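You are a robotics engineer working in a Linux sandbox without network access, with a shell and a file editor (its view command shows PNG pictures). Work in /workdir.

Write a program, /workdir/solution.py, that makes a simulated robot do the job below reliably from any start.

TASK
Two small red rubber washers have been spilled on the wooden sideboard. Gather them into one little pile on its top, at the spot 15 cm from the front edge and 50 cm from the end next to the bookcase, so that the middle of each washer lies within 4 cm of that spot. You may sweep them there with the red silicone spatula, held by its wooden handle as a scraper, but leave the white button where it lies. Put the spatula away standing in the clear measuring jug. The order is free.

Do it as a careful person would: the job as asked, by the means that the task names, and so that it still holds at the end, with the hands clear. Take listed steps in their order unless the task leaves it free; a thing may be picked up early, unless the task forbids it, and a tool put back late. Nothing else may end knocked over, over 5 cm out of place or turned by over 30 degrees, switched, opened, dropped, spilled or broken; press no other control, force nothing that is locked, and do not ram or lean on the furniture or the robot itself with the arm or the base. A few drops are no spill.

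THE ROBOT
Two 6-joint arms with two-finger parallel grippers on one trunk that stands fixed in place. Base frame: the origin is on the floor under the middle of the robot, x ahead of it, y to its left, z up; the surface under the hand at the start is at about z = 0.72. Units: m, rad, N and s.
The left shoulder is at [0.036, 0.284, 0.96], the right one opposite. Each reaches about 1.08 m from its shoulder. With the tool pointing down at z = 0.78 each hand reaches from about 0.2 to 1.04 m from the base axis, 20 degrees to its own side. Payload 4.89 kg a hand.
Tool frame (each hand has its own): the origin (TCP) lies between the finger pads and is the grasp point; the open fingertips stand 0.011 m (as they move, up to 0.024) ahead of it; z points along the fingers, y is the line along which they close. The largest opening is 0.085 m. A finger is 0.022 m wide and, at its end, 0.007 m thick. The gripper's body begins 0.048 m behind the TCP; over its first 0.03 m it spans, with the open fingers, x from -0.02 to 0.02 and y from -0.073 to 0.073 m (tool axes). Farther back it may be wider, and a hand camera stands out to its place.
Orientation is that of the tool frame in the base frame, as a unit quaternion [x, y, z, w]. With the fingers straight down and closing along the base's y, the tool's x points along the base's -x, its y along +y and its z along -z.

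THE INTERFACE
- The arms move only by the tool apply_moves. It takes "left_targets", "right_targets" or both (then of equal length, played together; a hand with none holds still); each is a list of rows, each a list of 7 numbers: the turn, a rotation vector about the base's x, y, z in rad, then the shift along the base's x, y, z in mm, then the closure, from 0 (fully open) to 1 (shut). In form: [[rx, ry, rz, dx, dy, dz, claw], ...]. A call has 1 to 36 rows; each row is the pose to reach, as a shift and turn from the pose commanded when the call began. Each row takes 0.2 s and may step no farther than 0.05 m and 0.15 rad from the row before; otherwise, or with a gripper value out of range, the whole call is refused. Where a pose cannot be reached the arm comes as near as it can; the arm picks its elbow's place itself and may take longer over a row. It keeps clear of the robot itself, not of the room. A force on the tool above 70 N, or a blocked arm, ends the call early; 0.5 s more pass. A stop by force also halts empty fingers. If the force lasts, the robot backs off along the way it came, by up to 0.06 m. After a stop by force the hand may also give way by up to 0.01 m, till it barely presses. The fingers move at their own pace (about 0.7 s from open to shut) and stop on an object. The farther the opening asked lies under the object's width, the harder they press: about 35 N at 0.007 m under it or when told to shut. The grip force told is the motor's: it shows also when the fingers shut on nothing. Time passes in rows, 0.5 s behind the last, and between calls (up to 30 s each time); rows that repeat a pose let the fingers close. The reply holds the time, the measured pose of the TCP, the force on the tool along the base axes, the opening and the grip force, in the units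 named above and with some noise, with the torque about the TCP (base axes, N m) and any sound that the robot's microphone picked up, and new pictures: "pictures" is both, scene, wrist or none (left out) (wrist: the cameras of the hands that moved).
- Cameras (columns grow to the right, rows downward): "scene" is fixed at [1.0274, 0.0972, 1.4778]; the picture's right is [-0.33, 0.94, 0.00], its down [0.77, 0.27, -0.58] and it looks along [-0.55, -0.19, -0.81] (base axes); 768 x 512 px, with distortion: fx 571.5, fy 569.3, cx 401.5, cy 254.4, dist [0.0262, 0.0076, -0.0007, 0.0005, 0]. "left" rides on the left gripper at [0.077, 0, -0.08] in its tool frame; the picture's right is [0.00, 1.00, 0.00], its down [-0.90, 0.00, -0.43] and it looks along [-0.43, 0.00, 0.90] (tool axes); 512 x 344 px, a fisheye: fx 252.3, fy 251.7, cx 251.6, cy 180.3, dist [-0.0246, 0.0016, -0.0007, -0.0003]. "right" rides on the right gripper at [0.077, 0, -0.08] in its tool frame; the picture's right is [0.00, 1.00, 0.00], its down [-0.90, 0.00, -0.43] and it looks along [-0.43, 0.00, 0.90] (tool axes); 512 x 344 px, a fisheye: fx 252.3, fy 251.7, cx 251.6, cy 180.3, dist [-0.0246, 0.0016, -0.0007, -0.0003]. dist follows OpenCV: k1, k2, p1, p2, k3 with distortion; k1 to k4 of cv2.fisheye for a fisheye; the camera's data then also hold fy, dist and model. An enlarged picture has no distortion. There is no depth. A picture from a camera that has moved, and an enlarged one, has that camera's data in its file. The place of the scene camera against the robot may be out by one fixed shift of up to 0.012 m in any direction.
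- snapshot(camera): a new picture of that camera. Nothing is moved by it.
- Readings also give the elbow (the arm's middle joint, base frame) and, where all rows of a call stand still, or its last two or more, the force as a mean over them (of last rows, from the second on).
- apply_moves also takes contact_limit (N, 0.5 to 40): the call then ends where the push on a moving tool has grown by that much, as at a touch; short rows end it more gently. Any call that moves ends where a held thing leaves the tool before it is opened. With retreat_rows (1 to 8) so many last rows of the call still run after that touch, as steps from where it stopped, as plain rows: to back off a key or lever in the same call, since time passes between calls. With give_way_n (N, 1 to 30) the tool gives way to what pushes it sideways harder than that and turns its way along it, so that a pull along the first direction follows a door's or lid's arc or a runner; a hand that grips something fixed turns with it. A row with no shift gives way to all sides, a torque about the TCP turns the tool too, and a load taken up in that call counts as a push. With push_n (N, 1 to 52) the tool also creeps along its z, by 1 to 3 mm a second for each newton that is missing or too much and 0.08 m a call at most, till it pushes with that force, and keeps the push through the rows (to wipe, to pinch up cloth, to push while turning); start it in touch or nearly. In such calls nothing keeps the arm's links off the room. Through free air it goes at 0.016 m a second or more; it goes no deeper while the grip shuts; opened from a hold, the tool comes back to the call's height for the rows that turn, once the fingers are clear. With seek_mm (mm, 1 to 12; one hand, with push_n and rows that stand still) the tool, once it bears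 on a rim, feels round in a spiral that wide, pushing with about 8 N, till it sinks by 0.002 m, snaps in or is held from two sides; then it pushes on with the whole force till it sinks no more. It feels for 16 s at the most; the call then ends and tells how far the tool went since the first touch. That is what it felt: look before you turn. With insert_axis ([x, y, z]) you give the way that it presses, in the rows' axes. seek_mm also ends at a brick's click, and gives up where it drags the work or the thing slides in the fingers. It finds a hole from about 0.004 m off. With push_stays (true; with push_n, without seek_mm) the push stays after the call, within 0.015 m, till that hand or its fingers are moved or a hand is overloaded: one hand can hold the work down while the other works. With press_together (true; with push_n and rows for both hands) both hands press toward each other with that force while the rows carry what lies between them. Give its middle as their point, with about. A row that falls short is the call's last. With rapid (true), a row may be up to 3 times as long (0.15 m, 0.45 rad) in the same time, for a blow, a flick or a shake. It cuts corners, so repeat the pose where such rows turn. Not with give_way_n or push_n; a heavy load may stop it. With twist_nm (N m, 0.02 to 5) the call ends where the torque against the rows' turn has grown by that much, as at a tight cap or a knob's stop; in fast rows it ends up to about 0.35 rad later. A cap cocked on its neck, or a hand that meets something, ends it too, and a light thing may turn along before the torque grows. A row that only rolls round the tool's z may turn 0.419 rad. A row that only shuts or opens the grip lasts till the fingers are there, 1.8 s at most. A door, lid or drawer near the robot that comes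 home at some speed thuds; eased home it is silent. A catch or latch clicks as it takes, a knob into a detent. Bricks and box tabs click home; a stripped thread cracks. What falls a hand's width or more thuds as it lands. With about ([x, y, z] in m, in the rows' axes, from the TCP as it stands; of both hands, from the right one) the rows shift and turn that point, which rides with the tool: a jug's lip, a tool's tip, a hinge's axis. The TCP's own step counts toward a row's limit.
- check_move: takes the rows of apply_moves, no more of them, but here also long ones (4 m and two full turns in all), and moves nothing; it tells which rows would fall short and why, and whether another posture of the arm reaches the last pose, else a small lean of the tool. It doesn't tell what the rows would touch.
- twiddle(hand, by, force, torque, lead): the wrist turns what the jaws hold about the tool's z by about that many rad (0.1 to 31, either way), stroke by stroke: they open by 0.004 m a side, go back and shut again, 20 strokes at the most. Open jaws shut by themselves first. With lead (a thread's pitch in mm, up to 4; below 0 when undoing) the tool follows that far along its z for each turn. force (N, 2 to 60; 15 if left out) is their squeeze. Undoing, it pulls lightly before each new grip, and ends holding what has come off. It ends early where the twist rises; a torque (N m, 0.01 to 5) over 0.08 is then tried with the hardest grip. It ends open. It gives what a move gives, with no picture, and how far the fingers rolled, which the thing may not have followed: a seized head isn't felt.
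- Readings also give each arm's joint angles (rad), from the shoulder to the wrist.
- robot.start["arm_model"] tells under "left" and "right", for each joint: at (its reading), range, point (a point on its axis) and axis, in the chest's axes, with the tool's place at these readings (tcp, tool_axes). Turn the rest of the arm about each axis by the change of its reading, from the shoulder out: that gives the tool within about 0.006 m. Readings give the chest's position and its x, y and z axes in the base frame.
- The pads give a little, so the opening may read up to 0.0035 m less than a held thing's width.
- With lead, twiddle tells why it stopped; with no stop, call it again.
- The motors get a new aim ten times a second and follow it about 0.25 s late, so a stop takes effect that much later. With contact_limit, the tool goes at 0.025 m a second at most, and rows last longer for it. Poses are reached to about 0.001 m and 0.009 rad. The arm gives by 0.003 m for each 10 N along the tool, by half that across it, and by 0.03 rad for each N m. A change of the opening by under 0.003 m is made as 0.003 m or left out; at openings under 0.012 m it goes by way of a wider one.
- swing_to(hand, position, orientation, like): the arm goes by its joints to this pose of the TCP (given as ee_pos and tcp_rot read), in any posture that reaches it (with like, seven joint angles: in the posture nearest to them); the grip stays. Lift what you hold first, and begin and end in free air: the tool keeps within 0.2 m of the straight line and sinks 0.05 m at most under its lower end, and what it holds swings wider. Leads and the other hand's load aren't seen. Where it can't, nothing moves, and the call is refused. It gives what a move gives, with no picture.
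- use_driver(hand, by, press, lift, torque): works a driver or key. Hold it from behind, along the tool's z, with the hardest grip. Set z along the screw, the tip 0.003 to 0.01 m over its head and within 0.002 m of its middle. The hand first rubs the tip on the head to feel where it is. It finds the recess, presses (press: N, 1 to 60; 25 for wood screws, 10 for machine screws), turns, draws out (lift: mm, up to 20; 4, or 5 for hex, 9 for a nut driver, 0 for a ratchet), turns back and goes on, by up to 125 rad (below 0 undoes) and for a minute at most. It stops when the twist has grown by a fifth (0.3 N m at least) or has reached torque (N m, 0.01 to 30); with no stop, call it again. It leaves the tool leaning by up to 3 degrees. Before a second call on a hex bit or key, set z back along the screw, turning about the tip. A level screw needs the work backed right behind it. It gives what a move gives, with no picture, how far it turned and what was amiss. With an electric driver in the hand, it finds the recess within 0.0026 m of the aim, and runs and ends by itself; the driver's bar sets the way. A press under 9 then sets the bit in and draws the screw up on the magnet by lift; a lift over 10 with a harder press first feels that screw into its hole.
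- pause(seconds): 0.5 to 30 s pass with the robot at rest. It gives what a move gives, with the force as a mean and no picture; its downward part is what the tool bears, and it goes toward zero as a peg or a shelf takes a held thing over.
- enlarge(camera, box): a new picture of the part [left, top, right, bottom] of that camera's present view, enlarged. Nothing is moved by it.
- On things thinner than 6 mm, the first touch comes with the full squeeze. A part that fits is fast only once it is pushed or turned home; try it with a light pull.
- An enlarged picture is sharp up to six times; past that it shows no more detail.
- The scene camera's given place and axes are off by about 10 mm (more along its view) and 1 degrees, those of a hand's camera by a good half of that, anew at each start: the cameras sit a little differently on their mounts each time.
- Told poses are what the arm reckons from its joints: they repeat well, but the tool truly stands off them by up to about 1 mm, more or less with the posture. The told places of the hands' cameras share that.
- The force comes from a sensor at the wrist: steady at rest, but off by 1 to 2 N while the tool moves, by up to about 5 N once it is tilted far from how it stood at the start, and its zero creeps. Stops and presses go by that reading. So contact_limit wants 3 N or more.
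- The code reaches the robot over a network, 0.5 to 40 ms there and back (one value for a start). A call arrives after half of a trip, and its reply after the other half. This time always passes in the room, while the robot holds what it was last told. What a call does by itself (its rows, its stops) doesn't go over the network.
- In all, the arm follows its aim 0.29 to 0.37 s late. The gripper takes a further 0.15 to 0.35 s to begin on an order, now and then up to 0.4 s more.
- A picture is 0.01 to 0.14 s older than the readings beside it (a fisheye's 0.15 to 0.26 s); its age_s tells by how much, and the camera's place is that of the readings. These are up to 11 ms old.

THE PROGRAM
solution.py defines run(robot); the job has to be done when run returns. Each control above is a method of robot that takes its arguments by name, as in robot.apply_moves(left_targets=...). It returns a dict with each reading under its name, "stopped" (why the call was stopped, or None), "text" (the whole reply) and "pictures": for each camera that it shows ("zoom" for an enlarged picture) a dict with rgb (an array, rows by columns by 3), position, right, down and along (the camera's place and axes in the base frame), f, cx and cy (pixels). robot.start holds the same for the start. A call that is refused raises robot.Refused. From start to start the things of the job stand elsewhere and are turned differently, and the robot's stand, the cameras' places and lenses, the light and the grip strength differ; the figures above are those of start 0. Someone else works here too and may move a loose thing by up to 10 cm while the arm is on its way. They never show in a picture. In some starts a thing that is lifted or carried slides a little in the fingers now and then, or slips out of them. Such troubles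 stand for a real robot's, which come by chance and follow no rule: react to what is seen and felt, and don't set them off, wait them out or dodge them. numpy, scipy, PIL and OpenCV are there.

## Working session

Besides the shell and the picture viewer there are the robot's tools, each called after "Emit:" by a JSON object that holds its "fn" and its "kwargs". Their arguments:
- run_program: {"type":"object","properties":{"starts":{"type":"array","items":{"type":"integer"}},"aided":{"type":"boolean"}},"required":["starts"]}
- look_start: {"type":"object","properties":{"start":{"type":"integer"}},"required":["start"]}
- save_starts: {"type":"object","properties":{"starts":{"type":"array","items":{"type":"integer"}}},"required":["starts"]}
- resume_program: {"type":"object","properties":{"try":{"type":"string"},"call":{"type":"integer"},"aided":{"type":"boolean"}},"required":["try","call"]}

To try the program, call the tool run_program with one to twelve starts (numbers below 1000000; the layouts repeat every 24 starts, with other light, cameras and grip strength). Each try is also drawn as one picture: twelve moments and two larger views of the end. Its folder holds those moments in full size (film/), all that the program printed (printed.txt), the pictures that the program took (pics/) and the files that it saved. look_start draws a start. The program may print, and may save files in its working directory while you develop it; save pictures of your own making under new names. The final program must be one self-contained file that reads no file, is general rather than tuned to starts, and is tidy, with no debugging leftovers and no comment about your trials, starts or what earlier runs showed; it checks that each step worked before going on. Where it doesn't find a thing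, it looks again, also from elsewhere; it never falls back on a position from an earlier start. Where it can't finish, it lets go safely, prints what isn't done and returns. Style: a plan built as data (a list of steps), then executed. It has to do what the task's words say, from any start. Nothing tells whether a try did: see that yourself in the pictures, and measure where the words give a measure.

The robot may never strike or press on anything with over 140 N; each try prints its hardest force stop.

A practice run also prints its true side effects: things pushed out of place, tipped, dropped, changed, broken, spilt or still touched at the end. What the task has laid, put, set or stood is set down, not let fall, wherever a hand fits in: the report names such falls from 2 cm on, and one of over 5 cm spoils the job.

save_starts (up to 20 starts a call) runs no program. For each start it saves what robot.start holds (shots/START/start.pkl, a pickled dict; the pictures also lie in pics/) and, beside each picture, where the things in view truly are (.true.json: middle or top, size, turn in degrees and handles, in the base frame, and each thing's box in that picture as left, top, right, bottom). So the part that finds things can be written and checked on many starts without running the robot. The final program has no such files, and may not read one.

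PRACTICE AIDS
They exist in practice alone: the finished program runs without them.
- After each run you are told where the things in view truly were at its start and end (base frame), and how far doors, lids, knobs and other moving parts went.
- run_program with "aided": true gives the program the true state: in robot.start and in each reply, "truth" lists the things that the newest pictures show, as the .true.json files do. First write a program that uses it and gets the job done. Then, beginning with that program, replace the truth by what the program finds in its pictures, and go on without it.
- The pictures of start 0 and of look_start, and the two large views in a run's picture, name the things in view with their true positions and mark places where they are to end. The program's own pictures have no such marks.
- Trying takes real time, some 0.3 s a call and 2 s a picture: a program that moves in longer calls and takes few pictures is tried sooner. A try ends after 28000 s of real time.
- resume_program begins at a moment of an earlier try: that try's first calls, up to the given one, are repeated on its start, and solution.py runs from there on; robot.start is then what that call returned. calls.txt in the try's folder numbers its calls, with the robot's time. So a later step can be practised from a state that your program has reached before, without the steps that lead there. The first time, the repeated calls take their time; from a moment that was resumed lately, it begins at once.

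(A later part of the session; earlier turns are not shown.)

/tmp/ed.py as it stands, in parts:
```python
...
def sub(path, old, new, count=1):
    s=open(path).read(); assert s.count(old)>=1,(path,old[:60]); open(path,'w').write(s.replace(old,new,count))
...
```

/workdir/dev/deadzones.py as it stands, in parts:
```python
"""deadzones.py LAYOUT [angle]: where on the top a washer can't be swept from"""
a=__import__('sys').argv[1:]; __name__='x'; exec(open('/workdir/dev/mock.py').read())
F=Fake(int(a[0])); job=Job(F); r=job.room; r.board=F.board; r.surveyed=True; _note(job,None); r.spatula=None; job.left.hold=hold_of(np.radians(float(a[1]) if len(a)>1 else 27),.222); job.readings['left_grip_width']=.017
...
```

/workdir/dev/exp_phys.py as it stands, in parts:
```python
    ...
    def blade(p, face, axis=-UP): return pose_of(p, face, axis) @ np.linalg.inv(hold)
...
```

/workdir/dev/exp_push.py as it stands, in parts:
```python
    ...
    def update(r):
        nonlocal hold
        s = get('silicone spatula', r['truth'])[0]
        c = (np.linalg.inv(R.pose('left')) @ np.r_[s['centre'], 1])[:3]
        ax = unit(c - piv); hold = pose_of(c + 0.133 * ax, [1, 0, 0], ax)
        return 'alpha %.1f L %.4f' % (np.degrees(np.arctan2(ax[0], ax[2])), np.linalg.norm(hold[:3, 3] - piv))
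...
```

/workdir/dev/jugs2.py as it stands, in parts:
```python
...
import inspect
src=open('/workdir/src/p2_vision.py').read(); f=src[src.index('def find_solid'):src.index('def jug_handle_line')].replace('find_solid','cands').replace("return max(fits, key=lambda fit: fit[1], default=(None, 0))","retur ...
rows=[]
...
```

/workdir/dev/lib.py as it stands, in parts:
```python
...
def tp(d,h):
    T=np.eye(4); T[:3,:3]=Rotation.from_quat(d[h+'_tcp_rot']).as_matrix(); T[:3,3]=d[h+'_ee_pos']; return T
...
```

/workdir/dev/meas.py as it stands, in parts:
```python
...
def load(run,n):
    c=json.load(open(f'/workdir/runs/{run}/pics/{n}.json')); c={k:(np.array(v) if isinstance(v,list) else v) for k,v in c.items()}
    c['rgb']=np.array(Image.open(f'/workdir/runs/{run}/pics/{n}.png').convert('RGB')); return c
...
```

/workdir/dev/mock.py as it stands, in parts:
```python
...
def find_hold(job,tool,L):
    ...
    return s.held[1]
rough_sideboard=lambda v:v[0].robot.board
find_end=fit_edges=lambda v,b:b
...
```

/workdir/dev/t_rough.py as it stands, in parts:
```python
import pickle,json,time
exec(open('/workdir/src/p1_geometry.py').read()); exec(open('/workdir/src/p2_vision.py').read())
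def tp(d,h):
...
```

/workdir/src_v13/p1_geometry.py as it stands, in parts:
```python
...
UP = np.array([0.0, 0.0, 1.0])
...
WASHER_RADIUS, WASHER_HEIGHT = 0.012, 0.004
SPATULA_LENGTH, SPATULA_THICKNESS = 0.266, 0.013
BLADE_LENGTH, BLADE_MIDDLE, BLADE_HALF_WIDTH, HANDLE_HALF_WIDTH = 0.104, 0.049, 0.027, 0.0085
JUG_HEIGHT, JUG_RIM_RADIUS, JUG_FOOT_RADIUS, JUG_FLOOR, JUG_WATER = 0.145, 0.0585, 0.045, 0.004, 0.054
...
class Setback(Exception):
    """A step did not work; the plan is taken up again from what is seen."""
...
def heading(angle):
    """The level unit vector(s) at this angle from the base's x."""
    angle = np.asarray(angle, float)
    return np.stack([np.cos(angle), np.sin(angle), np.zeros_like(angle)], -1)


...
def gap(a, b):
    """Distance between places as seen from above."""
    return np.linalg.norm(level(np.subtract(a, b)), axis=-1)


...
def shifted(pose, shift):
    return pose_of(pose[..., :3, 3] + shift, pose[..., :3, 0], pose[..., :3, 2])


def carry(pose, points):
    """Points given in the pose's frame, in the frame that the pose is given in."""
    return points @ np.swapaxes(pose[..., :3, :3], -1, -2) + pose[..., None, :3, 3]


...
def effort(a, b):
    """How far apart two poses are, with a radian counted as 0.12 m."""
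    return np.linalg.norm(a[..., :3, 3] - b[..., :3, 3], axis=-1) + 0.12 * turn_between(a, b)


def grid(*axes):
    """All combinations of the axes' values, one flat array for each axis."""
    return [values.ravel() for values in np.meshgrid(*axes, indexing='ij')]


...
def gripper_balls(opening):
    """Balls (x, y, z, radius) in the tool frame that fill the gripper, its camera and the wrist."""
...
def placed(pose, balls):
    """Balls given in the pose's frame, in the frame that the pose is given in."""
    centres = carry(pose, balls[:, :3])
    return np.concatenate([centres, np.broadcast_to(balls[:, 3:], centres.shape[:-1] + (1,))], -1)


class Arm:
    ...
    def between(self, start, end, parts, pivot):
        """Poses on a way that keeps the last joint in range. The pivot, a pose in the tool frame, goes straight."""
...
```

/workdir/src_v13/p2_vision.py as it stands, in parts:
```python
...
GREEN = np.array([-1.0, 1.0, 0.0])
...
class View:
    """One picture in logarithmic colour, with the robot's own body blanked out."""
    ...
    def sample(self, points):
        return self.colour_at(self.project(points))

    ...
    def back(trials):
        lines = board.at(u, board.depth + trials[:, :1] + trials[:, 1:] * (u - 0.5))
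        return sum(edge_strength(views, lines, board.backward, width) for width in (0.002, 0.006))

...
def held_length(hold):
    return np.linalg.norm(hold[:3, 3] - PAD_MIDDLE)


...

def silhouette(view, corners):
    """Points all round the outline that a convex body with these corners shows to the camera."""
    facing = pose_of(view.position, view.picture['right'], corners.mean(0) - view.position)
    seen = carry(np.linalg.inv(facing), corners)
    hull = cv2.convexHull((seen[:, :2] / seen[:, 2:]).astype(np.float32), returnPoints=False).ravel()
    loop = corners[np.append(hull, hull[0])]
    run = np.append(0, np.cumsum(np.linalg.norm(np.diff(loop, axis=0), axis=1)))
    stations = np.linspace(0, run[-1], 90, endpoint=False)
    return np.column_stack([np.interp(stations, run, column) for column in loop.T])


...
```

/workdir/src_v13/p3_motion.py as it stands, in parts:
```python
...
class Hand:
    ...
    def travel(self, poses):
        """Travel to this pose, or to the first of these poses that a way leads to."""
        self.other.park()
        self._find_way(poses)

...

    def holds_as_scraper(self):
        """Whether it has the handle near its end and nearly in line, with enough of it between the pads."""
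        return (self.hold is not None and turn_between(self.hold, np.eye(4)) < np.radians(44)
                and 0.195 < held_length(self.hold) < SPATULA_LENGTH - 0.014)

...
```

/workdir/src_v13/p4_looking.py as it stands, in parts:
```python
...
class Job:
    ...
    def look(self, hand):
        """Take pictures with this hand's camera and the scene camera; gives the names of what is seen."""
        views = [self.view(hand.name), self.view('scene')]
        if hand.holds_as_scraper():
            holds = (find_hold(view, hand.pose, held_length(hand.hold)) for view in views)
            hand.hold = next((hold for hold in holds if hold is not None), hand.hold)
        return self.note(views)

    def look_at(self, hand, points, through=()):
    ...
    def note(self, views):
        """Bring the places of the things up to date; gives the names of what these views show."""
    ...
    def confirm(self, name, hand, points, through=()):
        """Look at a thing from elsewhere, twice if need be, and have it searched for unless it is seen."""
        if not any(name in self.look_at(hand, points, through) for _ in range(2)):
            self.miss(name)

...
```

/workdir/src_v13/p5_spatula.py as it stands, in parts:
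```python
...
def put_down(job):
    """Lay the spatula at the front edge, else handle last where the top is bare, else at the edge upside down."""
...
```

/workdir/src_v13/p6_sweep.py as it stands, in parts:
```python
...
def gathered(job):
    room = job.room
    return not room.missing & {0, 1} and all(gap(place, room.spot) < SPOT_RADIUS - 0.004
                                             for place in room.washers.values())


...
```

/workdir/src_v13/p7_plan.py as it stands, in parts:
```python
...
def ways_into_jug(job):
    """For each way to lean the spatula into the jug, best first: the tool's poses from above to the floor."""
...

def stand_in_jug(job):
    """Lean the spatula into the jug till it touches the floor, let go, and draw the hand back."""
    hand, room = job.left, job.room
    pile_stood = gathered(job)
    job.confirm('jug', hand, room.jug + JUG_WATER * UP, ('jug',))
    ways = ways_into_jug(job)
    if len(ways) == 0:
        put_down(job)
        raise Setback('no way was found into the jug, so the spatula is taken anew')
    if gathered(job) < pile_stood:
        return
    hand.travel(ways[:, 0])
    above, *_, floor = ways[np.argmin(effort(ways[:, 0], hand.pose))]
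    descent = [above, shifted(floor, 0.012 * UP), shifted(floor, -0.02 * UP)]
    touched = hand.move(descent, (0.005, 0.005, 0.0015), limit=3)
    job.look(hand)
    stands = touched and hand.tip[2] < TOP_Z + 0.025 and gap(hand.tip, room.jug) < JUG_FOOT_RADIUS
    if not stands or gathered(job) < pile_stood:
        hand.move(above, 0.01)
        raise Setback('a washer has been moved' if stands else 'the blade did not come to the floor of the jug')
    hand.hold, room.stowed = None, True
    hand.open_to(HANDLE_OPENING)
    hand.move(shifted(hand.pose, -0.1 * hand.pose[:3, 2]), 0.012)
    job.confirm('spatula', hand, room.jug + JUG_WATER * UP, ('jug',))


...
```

```bash
cd /workdir && python3 - <<'E'
exec(open('dev/ed.py').read())
sub('src/p1_geometry.py',"SPATULA_LENGTH, SPATULA_THICKNESS = 0.266, 0.013\n","SPATULA_LENGTH, SPATULA_THICKNESS, HANDLE_HOLE = 0.266, 0.013, 0.258\n")
sub('src/p2_vision.py',"def silhouette(view, corners):",'''def find_slide(view, spatula):
    """How far the spatula has slid out from this pose, where the hole in its handle clearly shows that; else 0."""
    view = View(view.camera, view.picture, view.errors, np.empty((0, 4)))
    slide, aside = grid(np.arange(-0.015, 0.045, 0.001), np.arange(-0.004, 0.0045, 0.0005))
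    middles = np.column_stack([np.full_like(slide, 0.004), aside, slide - HANDLE_HOLE])[:, None]
    circle = heading(np.linspace(0, 2 * np.pi, 16, endpoint=False))[:, ::-1]
    hole, around = (view.sample(carry(spatula, middles + radius * circle)) for radius in (0.0012, 0.0046))
    wood = around.mean(1)
    unevenness = np.linalg.norm(around - wood[:, None], axis=-1).mean(1)
    clearness = (wood @ GREEN < -0.15) * np.nan_to_num(np.linalg.norm(hole.mean(1) - wood, axis=-1) / (unevenness + 0.1))
    best = np.argmax(clearness)
    return slide[best] if clearness[best] > 2.5 and slide[best] > 0.008 else 0


def silhouette(view, corners):''')
sub('src/p4_looking.py',"""            holds = (find_hold(view, hand.pose, held_length(hand.hold)) for view in views)
            hand.hold = next((hold for hold in holds if hold is not None), hand.hold)
        return self.note(views)
""","""            hand.measure_hold(views)
            if slide := find_slide(views[0], hand.pose @ hand.hold):
                hand.hold = shifted(hand.hold, slide * hand.hold[:3, 2])
                hand.measure_hold(views)
        return self.note(views)
""")
sub('src/p3_motion.py',"    def holds_as_scraper(self):",'''    def measure_hold(self, views):
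        """Take the hold from the first of these views that shows the blade."""
        holds = (find_hold(view, self.pose, held_length(self.hold)) for view in views)
        self.hold = next((hold for hold in holds if hold is not None), self.hold)

    def holds_as_scraper(self):''')
between('src/p7_plan.py','def stand_in_jug(job):','    descent = [above','''def hover_over_jug(job):
    """Bring the blade over the jug, anew where a look from there shows a change; gives the way in."""
    hand, room = job.left, job.room
    for _ in range(3):
        ways, hold, jug = ways_into_jug(job), hand.hold, room.jug
        if len(ways) == 0 or not hand.holds_as_scraper():
            break
        hand.travel(ways[:, 0])
        job.look(hand)
        if effort(hand.hold, hold) < 0.018 and gap(room.jug, jug) < 0.02:
            return ways[np.argmin(effort(ways[:, 0], hand.pose))]
    put_down(job)
    raise Setback('this hold gives no way into the jug, so the spatula is taken anew')


def stand_in_jug(job):
    """Lean the spatula into the jug till it touches the floor, let go, and draw the hand back."""
    hand, room = job.left, job.room
    pile_stood = gathered(job)
    job.confirm('jug', hand, room.jug + JUG_WATER * UP, ('jug',))
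    if gathered(job) < pile_stood:
        return
    above, *_, floor = hover_over_jug(job)
''')
sub('dev/mock.py',"rough_sideboard=lambda","find_slide=lambda *a:0\nrough_sideboard=lambda")
E
sed -n '/^PLAN/,/^]/p' src/p7_plan.py | head -16; awk 'length>120{print FILENAME": "FNR": "length}' src/*
cat > /tmp/hole2.py <<'E'
exec(open('/workdir/dev/lib.py').read())
for f in sys.argv[1:]:
    log=pickle.load(open(f+'/log.pkl','rb')); d={}
    for i,(n,k,r) in enumerate(log):
        d.update(r)
        if n!='snapshot' or k['camera']!='left' or r['state']['holds'][0] is None or i+3>=len(log): continue
        H=log[i+2][2]['state']['holds'][0]
        if H is None or H[2,2]<.65: continue
        p=dict(r['pictures']['left']); p['rgb']=cv2.imdecode(p['rgb'],1); T=tp(d,'left')
        v=View('left',p,r['state']['errors'],placed(T,gripper_balls(.017))); s=find_slide(v,T@H)
        if s:
            H2=find_hold(v,T,held_length(H)+s); n2,k2,r2=log[i+2]
            print(f[5:],i,r['stack'][0][:6],'L%.0f +%.0f'%(1000*held_length(H),1000*s),'refit',H2 is not None and 'L%.0f a%.1f->%.1f'%(1000*held_length(H2),np.degrees(np.arcsin(H[0,2])),np.degrees(np.arcsin(H2[0,2]))),'touch %.0f'%(1000*((tp(r2,'left')@H)[2,3]-.72)) if 'force' in (r2.get('stopped') or '') else '')
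E
export OMP_NUM_THREADS=1; (python3 /tmp/hole2.py runs/040_* runs/036_* runs/034_* runs/032_*  >/tmp/h1 & python3 /tmp/hole2.py runs/037_* runs/035_* runs/033_* runs/031_* > /tmp/h2; wait); cat /tmp/h1 /tmp/h2
```

```text
PLAN = [
    Step('measure the sideboard', survey, rounds=3,
         ready=lambda job: True,
         done=lambda job: job.room.surveyed),
    Step('find the washers, the spatula and the jug', search, rounds=20,
         ready=lambda job: job.room.surveyed,
         done=lambda job: not job.room.missing),
    Step('take the spatula by its handle', take_spatula, rounds=18,
         ready=lambda job: not job.room.missing & {'spatula', 'jug'} and not given_up(job, stand_in_jug),
         done=lambda job: job.left.holds_as_scraper() or job.room.stowed),
    Step('sweep the washers together at the spot', sweep, rounds=40,
         ready=lambda job: job.left.holds_as_scraper(),
         done=lambda job: not strays(job)),
    Step('stand the spatula in the jug', stand_in_jug, rounds=8,
         ready=lambda job: job.left.hold is not None,
         done=lambda job: job.room.stowed),
src/p2_vision.py: 344: 121
040_start196 170 stand_ L222 +8 refit L230 a26.9->24.3 
040_start196 175 stand_ L222 +27 refit L249 a42.9->43.3 
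040_start196 183 stand_ L222 +26 refit False 
040_start196 214 stand_ L222 +8 refit L230 a27.0->23.6 
040_start200 104 sweep L222 +17 refit L239 a26.4->23.0 touch 22
034_start147 315 stand_ L222 +8 refit L230 a26.6->23.3 Traceback (most recent call last):
  File "/tmp/hole2.py", line 9, in <module>
    p=dict(r['pictures']['left']); p['rgb']=cv2.imdecode(p['rgb'],1); T=tp(d,'left')
           ~~~~~~~~~~~~~^^^^^^^^
KeyError: 'left'
```

```bash
cd /workdir && wc -l src/* && awk 'length>120 {print FILENAME": "FNR": "length}' src/* && sed -n 335,350p src/p2_vision.py && cat dev/build.sh
```

```text
  290 src/p1_geometry.py
  509 src/p2_vision.py
  267 src/p3_motion.py
  204 src/p4_looking.py
  175 src/p5_spatula.py
  180 src/p6_sweep.py
  132 src/p7_plan.py
 1757 total
src/p2_vision.py: 344: 121
def find_slide(view, spatula):
    """How far the spatula has slid out from this pose, where the hole in its handle clearly shows that; else 0."""
    view = View(view.camera, view.picture, view.errors, np.empty((0, 4)))
    slide, aside = grid(np.arange(-0.015, 0.045, 0.001), np.arange(-0.004, 0.0045, 0.0005))
    middles = np.column_stack([np.full_like(slide, 0.004), aside, slide - HANDLE_HOLE])[:, None]
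    circle = heading(np.linspace(0, 2 * np.pi, 16, endpoint=False))[:, ::-1]
    hole, around = (view.sample(carry(spatula, middles + radius * circle)) for radius in (0.0012, 0.0046))
    wood = around.mean(1)
    unevenness = np.linalg.norm(around - wood[:, None], axis=-1).mean(1)
    clearness = (wood @ GREEN < -0.15) * np.nan_to_num(np.linalg.norm(hole.mean(1) - wood, axis=-1) / (unevenness + 0.1))
    best = np.argmax(clearness)
    return slide[best] if clearness[best] > 2.5 and slide[best] > 0.008 else 0


def silhouette(view, corners):
    """Points all round the outline that a convex body with these corners shows to the camera."""
cd /workdir; cat src/p*.py > solution.py; [ "$1" = final ] || cat dev/rec.py >> solution.py; python3 -c "exec(open('/workdir/solution.py').read())"
```

```bash
cd /workdir && diff -r src_v13 src | head -200
```

```text
diff -r src_v13/p1_geometry.py src/p1_geometry.py
35c35
< SPATULA_LENGTH, SPATULA_THICKNESS = 0.266, 0.013
---
> SPATULA_LENGTH, SPATULA_THICKNESS, HANDLE_HOLE = 0.266, 0.013, 0.258
diff -r src_v13/p2_vision.py src/p2_vision.py
334a335,348
> def find_slide(view, spatula):
>     """How far the spatula has slid out from this pose, where the hole in its handle clearly shows that; else 0."""
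>     view = View(view.camera, view.picture, view.errors, np.empty((0, 4)))
>     slide, aside = grid(np.arange(-0.015, 0.045, 0.001), np.arange(-0.004, 0.0045, 0.0005))
>     middles = np.column_stack([np.full_like(slide, 0.004), aside, slide - HANDLE_HOLE])[:, None]
>     circle = heading(np.linspace(0, 2 * np.pi, 16, endpoint=False))[:, ::-1]
>     hole, around = (view.sample(carry(spatula, middles + radius * circle)) for radius in (0.0012, 0.0046))
>     wood = around.mean(1)
>     unevenness = np.linalg.norm(around - wood[:, None], axis=-1).mean(1)
>     clearness = (wood @ GREEN < -0.15) * np.nan_to_num(np.linalg.norm(hole.mean(1) - wood, axis=-1) / (unevenness + 0.1))
>     best = np.argmax(clearness)
>     return slide[best] if clearness[best] > 2.5 and slide[best] > 0.008 else 0
> 
> 
diff -r src_v13/p3_motion.py src/p3_motion.py
252a253,257
>     def measure_hold(self, views):
>         """Take the hold from the first of these views that shows the blade."""
>         holds = (find_hold(view, self.pose, held_length(self.hold)) for view in views)
>         self.hold = next((hold for hold in holds if hold is not None), self.hold)
> 
diff -r src_v13/p4_looking.py src/p4_looking.py
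30,31c30,33
<             holds = (find_hold(view, hand.pose, held_length(hand.hold)) for view in views)
<             hand.hold = next((hold for hold in holds if hold is not None), hand.hold)
---
>             hand.measure_hold(views)
>             if slide := find_slide(views[0], hand.pose @ hand.hold):
>                 hand.hold = shifted(hand.hold, slide * hand.hold[:3, 2])
>                 hand.measure_hold(views)
diff -r src_v13/p7_plan.py src/p7_plan.py
21a22,36
> def hover_over_jug(job):
>     """Bring the blade over the jug, anew where a look from there shows a change; gives the way in."""
>     hand, room = job.left, job.room
>     for _ in range(3):
>         ways, hold, jug = ways_into_jug(job), hand.hold, room.jug
>         if len(ways) == 0 or not hand.holds_as_scraper():
>             break
>         hand.travel(ways[:, 0])
>         job.look(hand)
>         if effort(hand.hold, hold) < 0.018 and gap(room.jug, jug) < 0.02:
>             return ways[np.argmin(effort(ways[:, 0], hand.pose))]
>     put_down(job)
>     raise Setback('this hold gives no way into the jug, so the spatula is taken anew')
> 
> 
27,30d41
<     ways = ways_into_jug(job)
<     if len(ways) == 0:
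<         put_down(job)
<         raise Setback('no way was found into the jug, so the spatula is taken anew')
33,34c44
<     hand.travel(ways[:, 0])
<     above, *_, floor = ways[np.argmin(effort(ways[:, 0], hand.pose))]
---
>     above, *_, floor = hover_over_jug(job)
```

```bash
cd /workdir && python3 - <<'E'
p='src/p2_vision.py'
s=open(p).read()
old="""    clearness = (wood @ GREEN < -0.15) * np.nan_to_num(np.linalg.norm(hole.mean(1) - wood, axis=-1) / (unevenness + 0.1))
"""
new="""    contrast = np.linalg.norm(hole.mean(1) - wood, axis=-1)
    clearness = (wood @ GREEN < -0.15) * np.nan_to_num(contrast / (unevenness + 0.1))
"""
assert old in s
open(p,'w').write(s.replace(old,new))
E
sh dev/build.sh; cat dev/mockall.sh; cat src/p7_plan.py; cat src/p4_looking.py
```

```text
cd /workdir; export OMP_NUM_THREADS=1; (python3 dev/mock.py $(seq 0 11 | sed "s/$/$1/") > /tmp/m1a.txt &  python3 dev/mock.py $(seq 12 23 | sed "s/$/$1/") > /tmp/m1b.txt; wait); cat /tmp/m1a.txt /tmp/m1b.txt | sed 's/|.*L0.22[0-9]/|/' | cut -c1-${2:-170}
# ---------------------------------------------------------------------------- putting the spatula away

JUG_LEAN = np.radians(20)


def ways_into_jug(job):
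    """For each way to lean the spatula into the jug, best first: the tool's poses from above to the floor."""
    hand, foot = job.left, job.room.jug
    swing, face = grid(np.radians(np.arange(-180, 180, 15)), (-1, 1))
    away = heading(azimuth(foot - hand.arm.base) + swing)[:, None]
    part = np.linspace(0, 1, 5)[:, None]
    tips = foot + 0.02 * part * away + ((JUG_HEIGHT + 0.025) * (1 - part) + JUG_FLOOR * part) * UP
    axis = np.sin(JUG_LEAN) * away - np.cos(JUG_LEAN) * UP
    tools = pose_of(tips, face[:, None, None] * away, axis) @ np.linalg.inv(hand.hold)
    drawn_back = shifted(tools[:, -1], -0.1 * tools[:, -1, :3, 2])
    good = ((hand.room_left(tools, ('jug', 'sideboard')).min(1) > 0.005)
            & (hand.room_left(drawn_back, ('jug', 'sideboard')) > 0))
    cost = hand.arm.toil(hand.pose, tools[:, 0]) + 2.5 * hand.exposure(tools[:, 0])
    return tools[good][np.argsort(cost[good])]


def hover_over_jug(job):
    """Bring the blade over the jug, anew where a look from there shows a change; gives the way in."""
    hand, room = job.left, job.room
    for _ in range(3):
        ways, hold, jug = ways_into_jug(job), hand.hold, room.jug
        if len(ways) == 0 or not hand.holds_as_scraper():
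            break
        hand.travel(ways[:, 0])
        job.look(hand)
        if effort(hand.hold, hold) < 0.018 and gap(room.jug, jug) < 0.02:
            return ways[np.argmin(effort(ways[:, 0], hand.pose))]
    put_down(job)
    raise Setback('this hold gives no way into the jug, so the spatula is taken anew')


def stand_in_jug(job):
    """Lean the spatula into the jug till it touches the floor, let go, and draw the hand back."""
    hand, room = job.left, job.room
    pile_stood = gathered(job)
    job.confirm('jug', hand, room.jug + JUG_WATER * UP, ('jug',))
    if gathered(job) < pile_stood:
        return
    above, *_, floor = hover_over_jug(job)
    descent = [above, shifted(floor, 0.012 * UP), shifted(floor, -0.02 * UP)]
    touched = hand.move(descent, (0.005, 0.005, 0.0015), limit=3)
    job.look(hand)
    stands = touched and hand.tip[2] < TOP_Z + 0.025 and gap(hand.tip, room.jug) < JUG_FOOT_RADIUS
    if not stands or gathered(job) < pile_stood:
        hand.move(above, 0.01)
        raise Setback('a washer has been moved' if stands else 'the blade did not come to the floor of the jug')
    hand.hold, room.stowed = None, True
    hand.open_to(HANDLE_OPENING)
    hand.move(shifted(hand.pose, -0.1 * hand.pose[:3, 2]), 0.012)
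    job.confirm('spatula', hand, room.jug + JUG_WATER * UP, ('jug',))


def clear_hands(job):
    """Raise the hands out of the way, after a last look at the pile."""
    try:
        if not job.left.is_parked():
            job.look_at(job.left, job.room.spot)
    finally:
        for hand in job.hands:
            hand.park()


def recover(job):
    """After a setback, open empty fingers and lift off whatever they were near."""
    for hand in job.hands:
        if hand.hold is None and hand.opening == 0:
            hand.open_to(HANDLE_OPENING)
        lifted = shifted(hand.pose, 0.03 * UP)
        if (job.room.surveyed and not hand.is_parked() and hand.arm.reaches(lifted)
                and hand.room_left(hand.pose[None])[0] < 0.012):
            hand.move(lifted, 0.012)


# ---------------------------------------------------------------------------- the plan

Step = namedtuple('Step', 'goal action ready done rounds')

PLAN = [
    Step('measure the sideboard', survey, rounds=3,
         ready=lambda job: True,
         done=lambda job: job.room.surveyed),
    Step('find the washers, the spatula and the jug', search, rounds=20,
         ready=lambda job: job.room.surveyed,
         done=lambda job: not job.room.missing),
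    Step('take the spatula by its handle', take_spatula, rounds=18,
         ready=lambda job: not job.room.missing & {'spatula', 'jug'} and not given_up(job, stand_in_jug),
         done=lambda job: job.left.holds_as_scraper() or job.room.stowed),
    Step('sweep the washers together at the spot', sweep, rounds=40,
         ready=lambda job: job.left.holds_as_scraper(),
         done=lambda job: not strays(job)),
    Step('stand the spatula in the jug', stand_in_jug, rounds=8,
         ready=lambda job: job.left.hold is not None,
         done=lambda job: job.room.stowed),
    Step('let go of the spatula', put_down, rounds=3,
         ready=lambda job: True,
         done=lambda job: not holder(job)),
    Step('clear the hands', clear_hands, rounds=3,
         ready=lambda job: job.room.surveyed and not holder(job),
         done=lambda job: all(hand.is_parked() for hand in job.hands)),
]


def given_up(job, action):
    return any(step.action is action and job.rounds[action] >= step.rounds for step in PLAN)


def next_step(job):
    """The first step that can be taken and isn't done, or None."""
    return next((step for step in PLAN
                 if not given_up(job, step.action) and step.ready(job) and not step.done(job)), None)


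def run(robot):
    job = Job(robot)
    while step := next_step(job):
        try:
            step.action(job)
        except Exception as setback:  # whatever went wrong, the spatula still has to be put away
            print(f'Trying to {step.goal}: {setback}.')
            with contextlib.suppress(Setback):
                recover(job)
        job.rounds[step.action] += 1
    results = {'the washers lie at the spot': job.room.surveyed and gathered(job),
               'the spatula stands in the jug': job.room.stowed and 'spatula' not in job.room.missing,
               'the hands are clear': all(hand.is_parked() for hand in job.hands)}
    for result, holds in results.items():
        print('Done:' if holds else 'Not done:', result)
# ---------------------------------------------------------------------------- looking

class Job:
    """The robot, its latest readings, and what it has seen."""

    def __init__(self, robot):
        self.robot, self.readings, self.room = robot, dict(robot.start), Room()
        self.left, self.right = self.hands = [Hand(name, self) for name in HANDS]
        self.errors = {camera: np.zeros(6) for camera in CAMERAS}
        self.first_views = [self.view(*shot) for shot in robot.start['pictures'].items()]
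        self.rounds, self.stalls = Counter(), Counter()

    def call(self, control, **arguments):
        try:
            reply = getattr(self.robot, control)(**arguments)
        except self.robot.Refused as refusal:
            raise Setback(f'a call was refused: {refusal}') from refusal
        self.readings.update(reply)
        return reply

    def view(self, camera, picture=None):
        picture = picture or self.call('snapshot', camera=camera)['pictures'][camera]
        body = np.vstack([hand.arm.balls(hand.pose, hand.reading('grip_width')) for hand in self.hands])
        return View(camera, picture, self.errors, body)

    def look(self, hand):
        """Take pictures with this hand's camera and the scene camera; gives the names of what is seen."""
        views = [self.view(hand.name), self.view('scene')]
        if hand.holds_as_scraper():
            hand.measure_hold(views)
            if slide := find_slide(views[0], hand.pose @ hand.hold):
                hand.hold = shifted(hand.hold, slide * hand.hold[:3, 2])
                hand.measure_hold(views)
        return self.note(views)

    def look_at(self, hand, points, through=()):
        """Bring the hand's camera to another place, where it has these points in clear view, and look."""
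        points = np.reshape(points, (-1, 3))
        bearings = np.radians(np.arange(0, 360, 30))
        turns = np.concatenate([turned(hand.pose, bearings), pose_of(UP, heading(bearings), -UP)])
        right, down, distance = grid((-0.4, 0, 0.4), (-0.55, -0.2, 0.1), (0.25, 0.32, 0.4, 0.5))
        sights = carry(hand.camera, distance[:, None] * unit(np.column_stack([right, down, 1 + 0 * down])))
        nudges = np.column_stack(grid((-0.06, 0, 0.06), (-0.06, 0, 0.06), (0, 0.04, 0.08)))
        poses = shifted(turns[:, None], points.mean(0) - carry(turns, sights)).reshape(-1, 4, 4)
        poses = np.concatenate([shifted(hand.pose, nudges), poses])
        poses = poses[(hand.room_left(poses) > 0.012) & (effort(poses, hand.pose) > 0.03)]
        poses = poses[self.in_view(hand, poses, points, through)]
        sight = (poses @ hand.camera)[:, :3, 3] - points.mean(0)
        coarseness = np.sum(sight ** 2, -1) / sight[:, 2]
        hand.travel(poses[np.argsort(hand.arm.toil(hand.pose, poses) + coarseness + 2 * hand.exposure(poses))])
        return self.look(hand)

    def in_view(self, hand, poses, points, through):
        """For each pose, whether the camera sees all the points from above, with nothing between."""
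        cameras = poses @ hand.camera
        x, y, z = np.moveaxis(carry(np.linalg.inv(cameras), points), -1, 0)
        sights = points - cameras[:, None, :3, 3]
        good = (np.abs(x) < z) & (np.abs(y) < 0.66 * z) & (unit(sights)[..., 2] < -0.6)
        body = hand.balls(poses, hold=None if 'spatula' in through else hand.hold)[:, None]
        offsets = body[..., :3] - cameras[:, None, None, :3, 3]
        part = np.clip(np.sum(offsets * sights[:, :, None], -1) / np.sum(sights ** 2, -1)[..., None], 0, 1)
        passing = np.linalg.norm(offsets - part[..., None] * sights[:, :, None], axis=-1)
        own = np.linalg.norm(offsets, axis=-1) < body[..., 3] + 0.02
        good &= np.all(own | (passing > 1.2 * body[..., 3] + 0.018 * part), -1)
        rays = points[:, None] - np.linspace(0.06, 0.9, 15)[:, None] * sights[:, :, None]
        for name, distance in self.room.distances(rays).items():
            if name in {'jug', 'metronome', 'bookcase', 'trunk'} - set(through):
                good &= distance.min(-1) > 0.008
        return good.all(-1)

    def note(self, views):
        """Bring the places of the things up to date; gives the names of what these views show."""
        room = self.room
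        seen = self._note_washers(views) | self._note_jug(views)
        if all(hand.hold is None for hand in self.hands):
            seen |= self._note_spatula(views)
        self._note_metronome(views)
        self._note_button(views)
        room.missing -= seen
        return seen

    def _note_washers(self, views):
        room = self.room
        reds = [(view, place) for view in views for place in find_discs(view, room.board, RED)]
        sightings = [group[0] for group in cluster(reds, 0.014)][:6]

        def misfit(name, sighting):
            if sighting is None:
                return MOVED_AT_MOST
            distance = gap(sighting[1], room.washers[name]) if name in room.washers else 0
            return min(distance, 0.9 * MOVED_AT_MOST) if name in room.missing else distance

        pair = min(itertools.permutations(sightings + [None, None], 2),
                   key=lambda pair: misfit(0, pair[0]) + misfit(1, pair[1]))
        seen = {name: sighting for name, sighting in enumerate(pair) if sighting is not None}
        for name, (view, place) in seen.items():
            if name in room.missing or view.grain(place) < 0.0022 or gap(place, room.washers[name]) > 0.008:
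                room.washers[name] = place
        return set(seen)

    def _note_button(self, views):
        room = self.room
        whites = [(view, place) for view in views for place in find_discs(view, room.board, WHITE)]
        for (_, place), *others in cluster(whites, 0.012):
            if others and (room.button is None or gap(place, room.button) < MOVED_AT_MOST):
                room.button = place
                break

    def _note_metronome(self, views):
        """It keeps the place that it was first found at, until the views show that place empty."""
        room, solid, last = self.room, metronome_solid(self.room.board), self.room.metronome
        if last is None or shows_solid(views, solid, last) and fit_solid(views, solid, last, [(3, 0.001)])[1] < 0.18:
            place, match = find_solid(views, room.board, solid, last)
            if match > 0.45:
                room.metronome = place

    def _note_jug(self, views):
        """While the jug is hidden, it is taken to stand where it stood."""
        room, solid, last = self.room, jug_solid(), self.room.jug
        lost = 'jug' in room.missing
        place, match = (None, 0) if last is None else fit_solid(views, solid, last)
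        if match < 0.55 and (lost or shows_solid(views, solid, last)):
            other, other_match = find_solid(views, room.board, solid, None if lost else last)
            if other_match > max(match + 0.12, 0.45):
                place, match = other, other_match
        if match < 0.42:
            return set()
        if room.jug_handle is None or gap(place, last) > 0.015:
            room.jug_handle = find_jug_handle(views, place)
        room.jug = place
        return {'jug'}

    def _note_spatula(self, views):
        room = self.room
        if room.jug is not None:
            reds = np.array([red_in_jug(view, room.board, room.jug) for view in views])
            if np.sum(reds > 0.15) >= (1 if room.stowed else 2) and not np.any(reds < 0.15):
                room.stowed = True
                return {'spatula'}
        poses = (find_spatula(some, room.board, room.spatula) for some in (views, views[:1]))
        pose = next((pose for pose in poses if pose is not None), None)
        if pose is None:
            return set()
        room.spatula, room.stowed = pose, False
        return {'spatula'}

    def confirm(self, name, hand, points, through=()):
        """Look at a thing from elsewhere, twice if need be, and have it searched for unless it is seen."""
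        if not any(name in self.look_at(hand, points, through) for _ in range(2)):
            self.miss(name)

    def miss(self, name):
        self.room.missing.add(name)
        raise Setback(f'{"a washer" if name in (0, 1) else "the " + name} is not where it was')


# Places for the left hand over the top, as u, v and the angle by which its camera looks toward the end.
OUTLOOKS = ((0.85, 0.08, 0.0), (0.70, 0.10, 1.2), (0.48, 0.00, 0.0), (0.42, 0.08, -1.2), (0.28, 0.00, 0.4))


def go_to_outlook(job, number):
    """Bring the left hand to an outlook; each time round, they lie a little elsewhere."""
    board, hand = job.room.board, job.left
    lap, index = divmod(number, len(OUTLOOKS))
    u, v, angle = np.add(OUTLOOKS[index], np.sin(2.0 * lap) * np.array([0.06, 0.04, 0.5]))
    pose = pose_of(board.at(u, v, 0.33), -heading(azimuth(board.backward) - angle), -UP)
    inward, up = grid(np.arange(0, 0.3, 0.02), (0, 0.04, 0.08, 0.12))
    shifts = inward[:, None] * unit(level(hand.arm.base - pose[:3, 3])) + up[:, None] * UP
    poses = shifted(pose, shifts[np.argsort(inward + up)])
    hand.travel(poses[hand.room_left(poses) > 0.025])


def park_unseeing(hand):
    """Park before the room is known: straight up, and then back by way of the middle, away from the furniture."""
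    ends = np.stack([shifted(hand.pose, max(TOP_Z + 0.38 - hand.pose[2, 3], 0) * UP), hand.arm.parked()])
    hand.move([ends[0], *shifted(ends, ends[:, :3, 3] * [0, -0.3, 0]), ends[1]])


def survey(job):
    """Raise both hands, look over the top from several sides, and measure it."""
    room = job.room
    for hand in (job.right, job.left):
        if not hand.is_parked():
            park_unseeing(hand)
    views = [job.view(camera) for camera in CAMERAS]
    room.board = rough_sideboard(job.first_views + views)
    room.board = find_end(job.first_views + views, room.board)
    for index in range(len(OUTLOOKS)):
        go_to_outlook(job, job.rounds[survey] * len(OUTLOOKS) + index)
        views.append(job.view('left'))
    calibrate(views, room.board, job.errors)
    room.board = fit_edges(views, find_end(views, room.board))
    job.note(views)
    room.surveyed = True


def search(job):
    """Look for what is missing from another side, with the hands free."""
    if holder(job):
        put_down(job)
    go_to_outlook(job, job.rounds[search] + 2)
    job.look(job.left)
```

```bash
cd /workdir && time sh dev/mockall.sh "" 200
```

```text
0 195s hold 110 risk 3 trav1.6 travJ0.9 cpu 11| -6b -6b jug | [13, 12] 
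1 230s hold 147 risk 3 trav2.1 travJ0.6 cpu 8| -6b -6f -6b jug | [12, 16] 
2 252s hold 172 risk 3 trav1.5 travJ0.7 cpu 4| -6f -6b -6f -6f jug | [8, 16] 
3 277s hold 210 risk 2 trav1.1 swee0.5 travJ0.6 cpu 5| -6b -6f -6f -6b jug | [15, 15] 
4 233s hold 152 risk 2 trav0.6 travJ1.1 cpu 3| -6b -6f -6b jug | [19, 12] 
5 271s hold 204 risk 3 trav1.3 travJ0.7 cpu 4| -6b -6f -6b jug | [16, 13] 
6 192s hold 124 risk 3 trav0.7 travJ1.5 cpu 3| -6b -6b jug | [17, 12] 
7 191s hold 109 risk 3 trav2.3 travJ0.5 cpu 4| -6b -6b jug | [16, 13] 
8 206s hold 127 risk 2 trav1.0 travJ0.9 cpu 5| -6b -6b jug | [8, 16] 
9 218s hold 134 risk 3 trav1.0 travJ0.9 cpu 5| -6b -6f -6f jug | [15, 13] 
10 191s hold 109 risk 2 trav1.0 travJ0.7 cpu 2| -6b -6b jug | [16, 8] 
11 177s hold 96 risk 7 swee5.1 travJ1.1 cpu 3| -6b -6f jug | [18, 16] 
12 211s hold 143 risk 2 trav0.9 cpu 4| -6b -6f -6f -6f jug | [16, 17] 
13 281s hold 211 risk 4 trav1.1 swee1.3 travJ1.0 cpu 5| -6b -6f -6f* -6f jug | [17, 19] 
14 273s hold 202 risk 4 trav1.4 swee0.5 travJ2.4 cpu 7| -6f -6b -6f -6f jug | [17, 15] 
15 234s hold 162 risk 2 trav0.5 travJ1.2 cpu 4| -6b -6f -6b jug | [14, 10] 
16 202s hold 135 risk 4 trav1.2 travJ1.8 cpu 3| -6b -6b -6f jug | [16, 12] 
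17 214s hold 147 risk 2 trav1.1 travJ0.5 cpu 3| -6b -6f -6b jug | [16, 14] 
18 258s hold 177 risk 3 trav1.0 travJ1.0 cpu 3| -6f -6b -6f -6b jug | [16, 12] 
19 249s hold 179 risk 2 trav0.9 travJ0.9 cpu 3| -6b -6f -6f -6b jug | [16, 15] 
20 231s hold 150 risk 2 trav0.7 travJ0.9 cpu 3| -6b -6f -6f jug | [15, 13] 
21 203s hold 135 risk 2 trav0.9 travJ0.6 cpu 3| -6f -6f jug | [16, 12] 
22 308s hold 226 risk 5 trav2.5 swee0.5 travJ1.7 cpu 5| -6b -6f* -6f -6f jug | [15, 15] 
23 232s hold 167 risk 5 trav2.5 travJ1.6 cpu 4| -6b -6f -6f -6b jug | [12, 13] 
real	0m57.978s
user	1m45.499s
sys	0m0.590s
```

```bash
cd /workdir && (FUZZ=1 sh dev/mockall.sh ":1" 260) ; echo; (SWING=0 sh dev/mockall.sh "" 200 | head -30)
```

```text
0:1 247s hold 158 risk 10 trav5.1 swee3.1 travJ1.5 cpu 14| -6b -6f -6b -6f jug | [11, 13] 
1:1 233s hold 145 risk 6 trav1.6 swee2.0 travJ2.1 cpu 9| -6b -6f -6f jug | [16, 9] 
2:1 343s hold 245 risk 7 trav4.9 swee1.0 travJ1.1 cpu 7| -6b jug | [16, 16] 
3:1 298s hold 231 risk 7 trav1.0 swee0.9 travJ4.6 cpu 6| -6b -6f -6f -6f -6f jug | [14, 12] 
4:1 221s hold 140 risk 3 trav0.5 swee0.6 travJ1.3 cpu 3| -6b -6f -6f jug | [16, 15] 
5:1 281s hold 213 risk 4 trav1.2 swee1.2 travJ1.0 cpu 5| -6b -6f -6f -6f jug | [16, 11] 
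6:1 207s hold 138 risk 3 trav0.9 swee0.7 travJ1.6 cpu 3| -6b -6b -6f jug | [16, 16] 
7:1 191s hold 111 risk 4 trav2.5 swee0.9 cpu 3| -6b -6b -6b jug | [17, 11] 
8:1 211s hold 131 risk 5 trav1.1 swee0.6 travJ3.0 cpu 6| -6b -6b -6b jug | [10, 16] 
9:1 214s hold 130 risk 3 trav1.4 swee0.6 travJ0.6 cpu 5| -6b -6f -6b jug | [16, 11] 
10:1 204s hold 122 risk 4 trav1.3 swee0.9 travJ1.6 cpu 3| -6b -6b -6b jug | [15, 12] 
11:1 190s hold 107 risk 4 trav0.5 swee2.3 travJ0.6 cpu 3| -6b -6f -6f jug | [13, 17] 
12:1 215s hold 148 risk 4 trav1.7 swee1.8 cpu 4| -6b -6f -6b -6f jug | [24, 10] 
13:1 285s hold 211 risk 4 trav1.1 swee1.5 travJ1.1 cpu 5| -6b -6f -6f -6f jug | [15, 11] 
14:1 245s hold 172 risk 4 trav1.4 swee0.7 travJ1.0 cpu 6| -6f -6b -6f -6f jug | [16, 14] 
15:1 240s hold 166 risk 3 trav0.6 swee0.9 travJ1.8 cpu 5| -6b -6f -6f -6f jug | [15, 15] 
16:1 208s hold 140 risk 5 trav1.8 swee1.5 travJ1.5 cpu 3| -6b -6f -6b jug | [14, 12] 
17:1 232s hold 165 risk 6 trav2.4 swee0.9 travJ2.2 cpu 4| -6b -6f -6b -6f jug | [7, 22] 
18:1 267s hold 184 risk 5 trav0.9 swee1.1 travJ3.2 cpu 4| -6f -6b -6f -6f -6f jug | [11, 16] 
19:1 290s hold 203 risk 8 trav1.1 swee0.9 travJ4.7 lookJ0.7 cpu 4| jug | [13, 12] {'Trying to stand the spatula in the jug: this hold gives no way into the jug, so the spatula is taken anew.': 1}
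20:1 271s hold 190 risk 4 trav1.1 swee0.9 travJ1.7 cpu 5| -6b -6f -6f -6b -6f jug | [17, 10] 
21:1 217s hold 148 risk 2 trav0.9 travJ0.6 cpu 4| -6f -6f -6f jug | [16, 12] 
22:1 363s hold 264 risk 6 trav1.8 swee0.8 travJ2.5 cpu 6| jug | [18, 11] {'Trying to stand the spatula in the jug: this hold gives no way into the jug, so the spatula is taken anew.': 1}
23:1 233s hold 166 risk 4 trav2.8 swee0.8 cpu 4| -6b -6f* -6f -6b jug | [15, 10] 

0 196s hold 111 risk 4 trav1.6 swee0.5 travJ1.3 cpu 11| -6b SWING -6b jug | [13, 12] 
1 216s hold 130 risk 4 trav1.5 travJ1.9 cpu 7| -6b SWING -6f jug | [13, 16] 
2 295s hold 195 risk 4 trav1.4 travJ1.9 cpu 4| jug | [8, 16] {'Trying to stand the spatula in the jug: this hold gives no way into the jug, so the spatula is taken anew.': 1}
3 321s hold 234 risk 4 trav1.0 travJ2.4 cpu 5| jug | [15, 15] {'Trying to stand the spatula in the jug: this hold gives no way into the jug, so the spatula is taken anew.': 1}
4 233s hold 151 risk 2 trav0.8 travJ1.0 cpu 3| -6b SWING -6f -6f jug | [11, 15] 
5 264s hold 194 risk 3 trav1.2 travJ1.1 cpu 4| -6b SWING -6f -6f jug | [12, 13] 
6 182s hold 113 risk 3 trav0.7 travJ1.8 cpu 3| -6b SWING -6b jug | [17, 12] 
7 214s hold 129 risk 4 trav2.7 travJ0.7 cpu 5| -6b -6b SWING -6f jug | [13, 13] 
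8 245s hold 146 risk 3 trav1.0 travJ1.5 cpu 5| jug | [8, 18] {'Trying to stand the spatula in the jug: this hold gives no way into the jug, so the spatula is taken anew.': 1}
9 262s hold 158 risk 4 trav1.0 travJ2.1 cpu 6| jug | [16, 13] {'Trying to stand the spatula in the jug: this hold gives no way into the jug, so the spatula is taken anew.': 1}
10 258s hold 153 risk 7 trav1.2 travJ3.7 lookJ1.0 cpu 3| jug | [16, 8] {'Trying to stand the spatula in the jug: this hold gives no way into the jug, so the spatula is taken anew.': 1}
11 181s hold 98 risk 7 swee5.1 travJ1.1 cpu 3| -6b SWING -6f jug | [18, 16] 
12 257s hold 168 risk 4 trav0.8 swee0.5 travJ1.8 cpu 4| jug | [16, 12] {'Trying to stand the spatula in the jug: this hold gives no way into the jug, so the spatula is taken anew.': 1}
13 266s hold 193 risk 3 trav1.0 swee1.2 travJ1.0 cpu 5| -6b SWING -6f -6f* jug | [13, 19] 
14 253s hold 179 risk 5 trav1.3 travJ2.6 cpu 6| -6f SWING -6f -6f jug | [9, 16] 
15 270s hold 178 risk 3 travJ1.8 cpu 4| jug | [17, 12] {'Trying to stand the spatula in the jug: this hold gives no way into the jug, so the spatula is taken anew.': 1}
16 202s hold 131 risk 10 trav1.6 swee7.6 travJ0.7 cpu 3| -6b SWING -6b -6f jug | [16, 12] 
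17 254s hold 167 risk 4 trav0.8 travJ2.2 cpu 3| jug | [17, 14] {'Trying to stand the spatula in the jug: this hold gives no way into the jug, so the spatula is taken anew.': 1}
18 299s hold 197 risk 4 trav1.2 swee0.5 travJ2.0 cpu 4| jug | [16, 14] {'Trying to stand the spatula in the jug: this hold gives no way into the jug, so the spatula is taken anew.': 1}
19 260s hold 170 risk 3 trav0.6 travJ1.7 cpu 3| jug | [15, 15] {'Trying to stand the spatula in the jug: this hold gives no way into the jug, so the spatula is taken anew.': 1}
20 267s hold 166 risk 3 trav0.8 travJ1.6 cpu 4| jug | [16, 13] {'Trying to stand the spatula in the jug: this hold gives no way into the jug, so the spatula is taken anew.': 1}
21 203s hold 134 risk 2 trav0.9 travJ0.6 cpu 3| -6f SWING -6f jug | [16, 12] 
22 339s hold 237 risk 4 trav3.1 swee0.5 cpu 10| -6f* -6f -6b jug | [16, 15] {'Trying to sweep the washers together at the spot: no way was found to sweep a washer to the spot.': 4, 'Trying to sweep th
23 224s hold 156 risk 5 trav2.4 travJ1.9 cpu 4| -6b -6f SWING -6f jug | [16, 13] 
```

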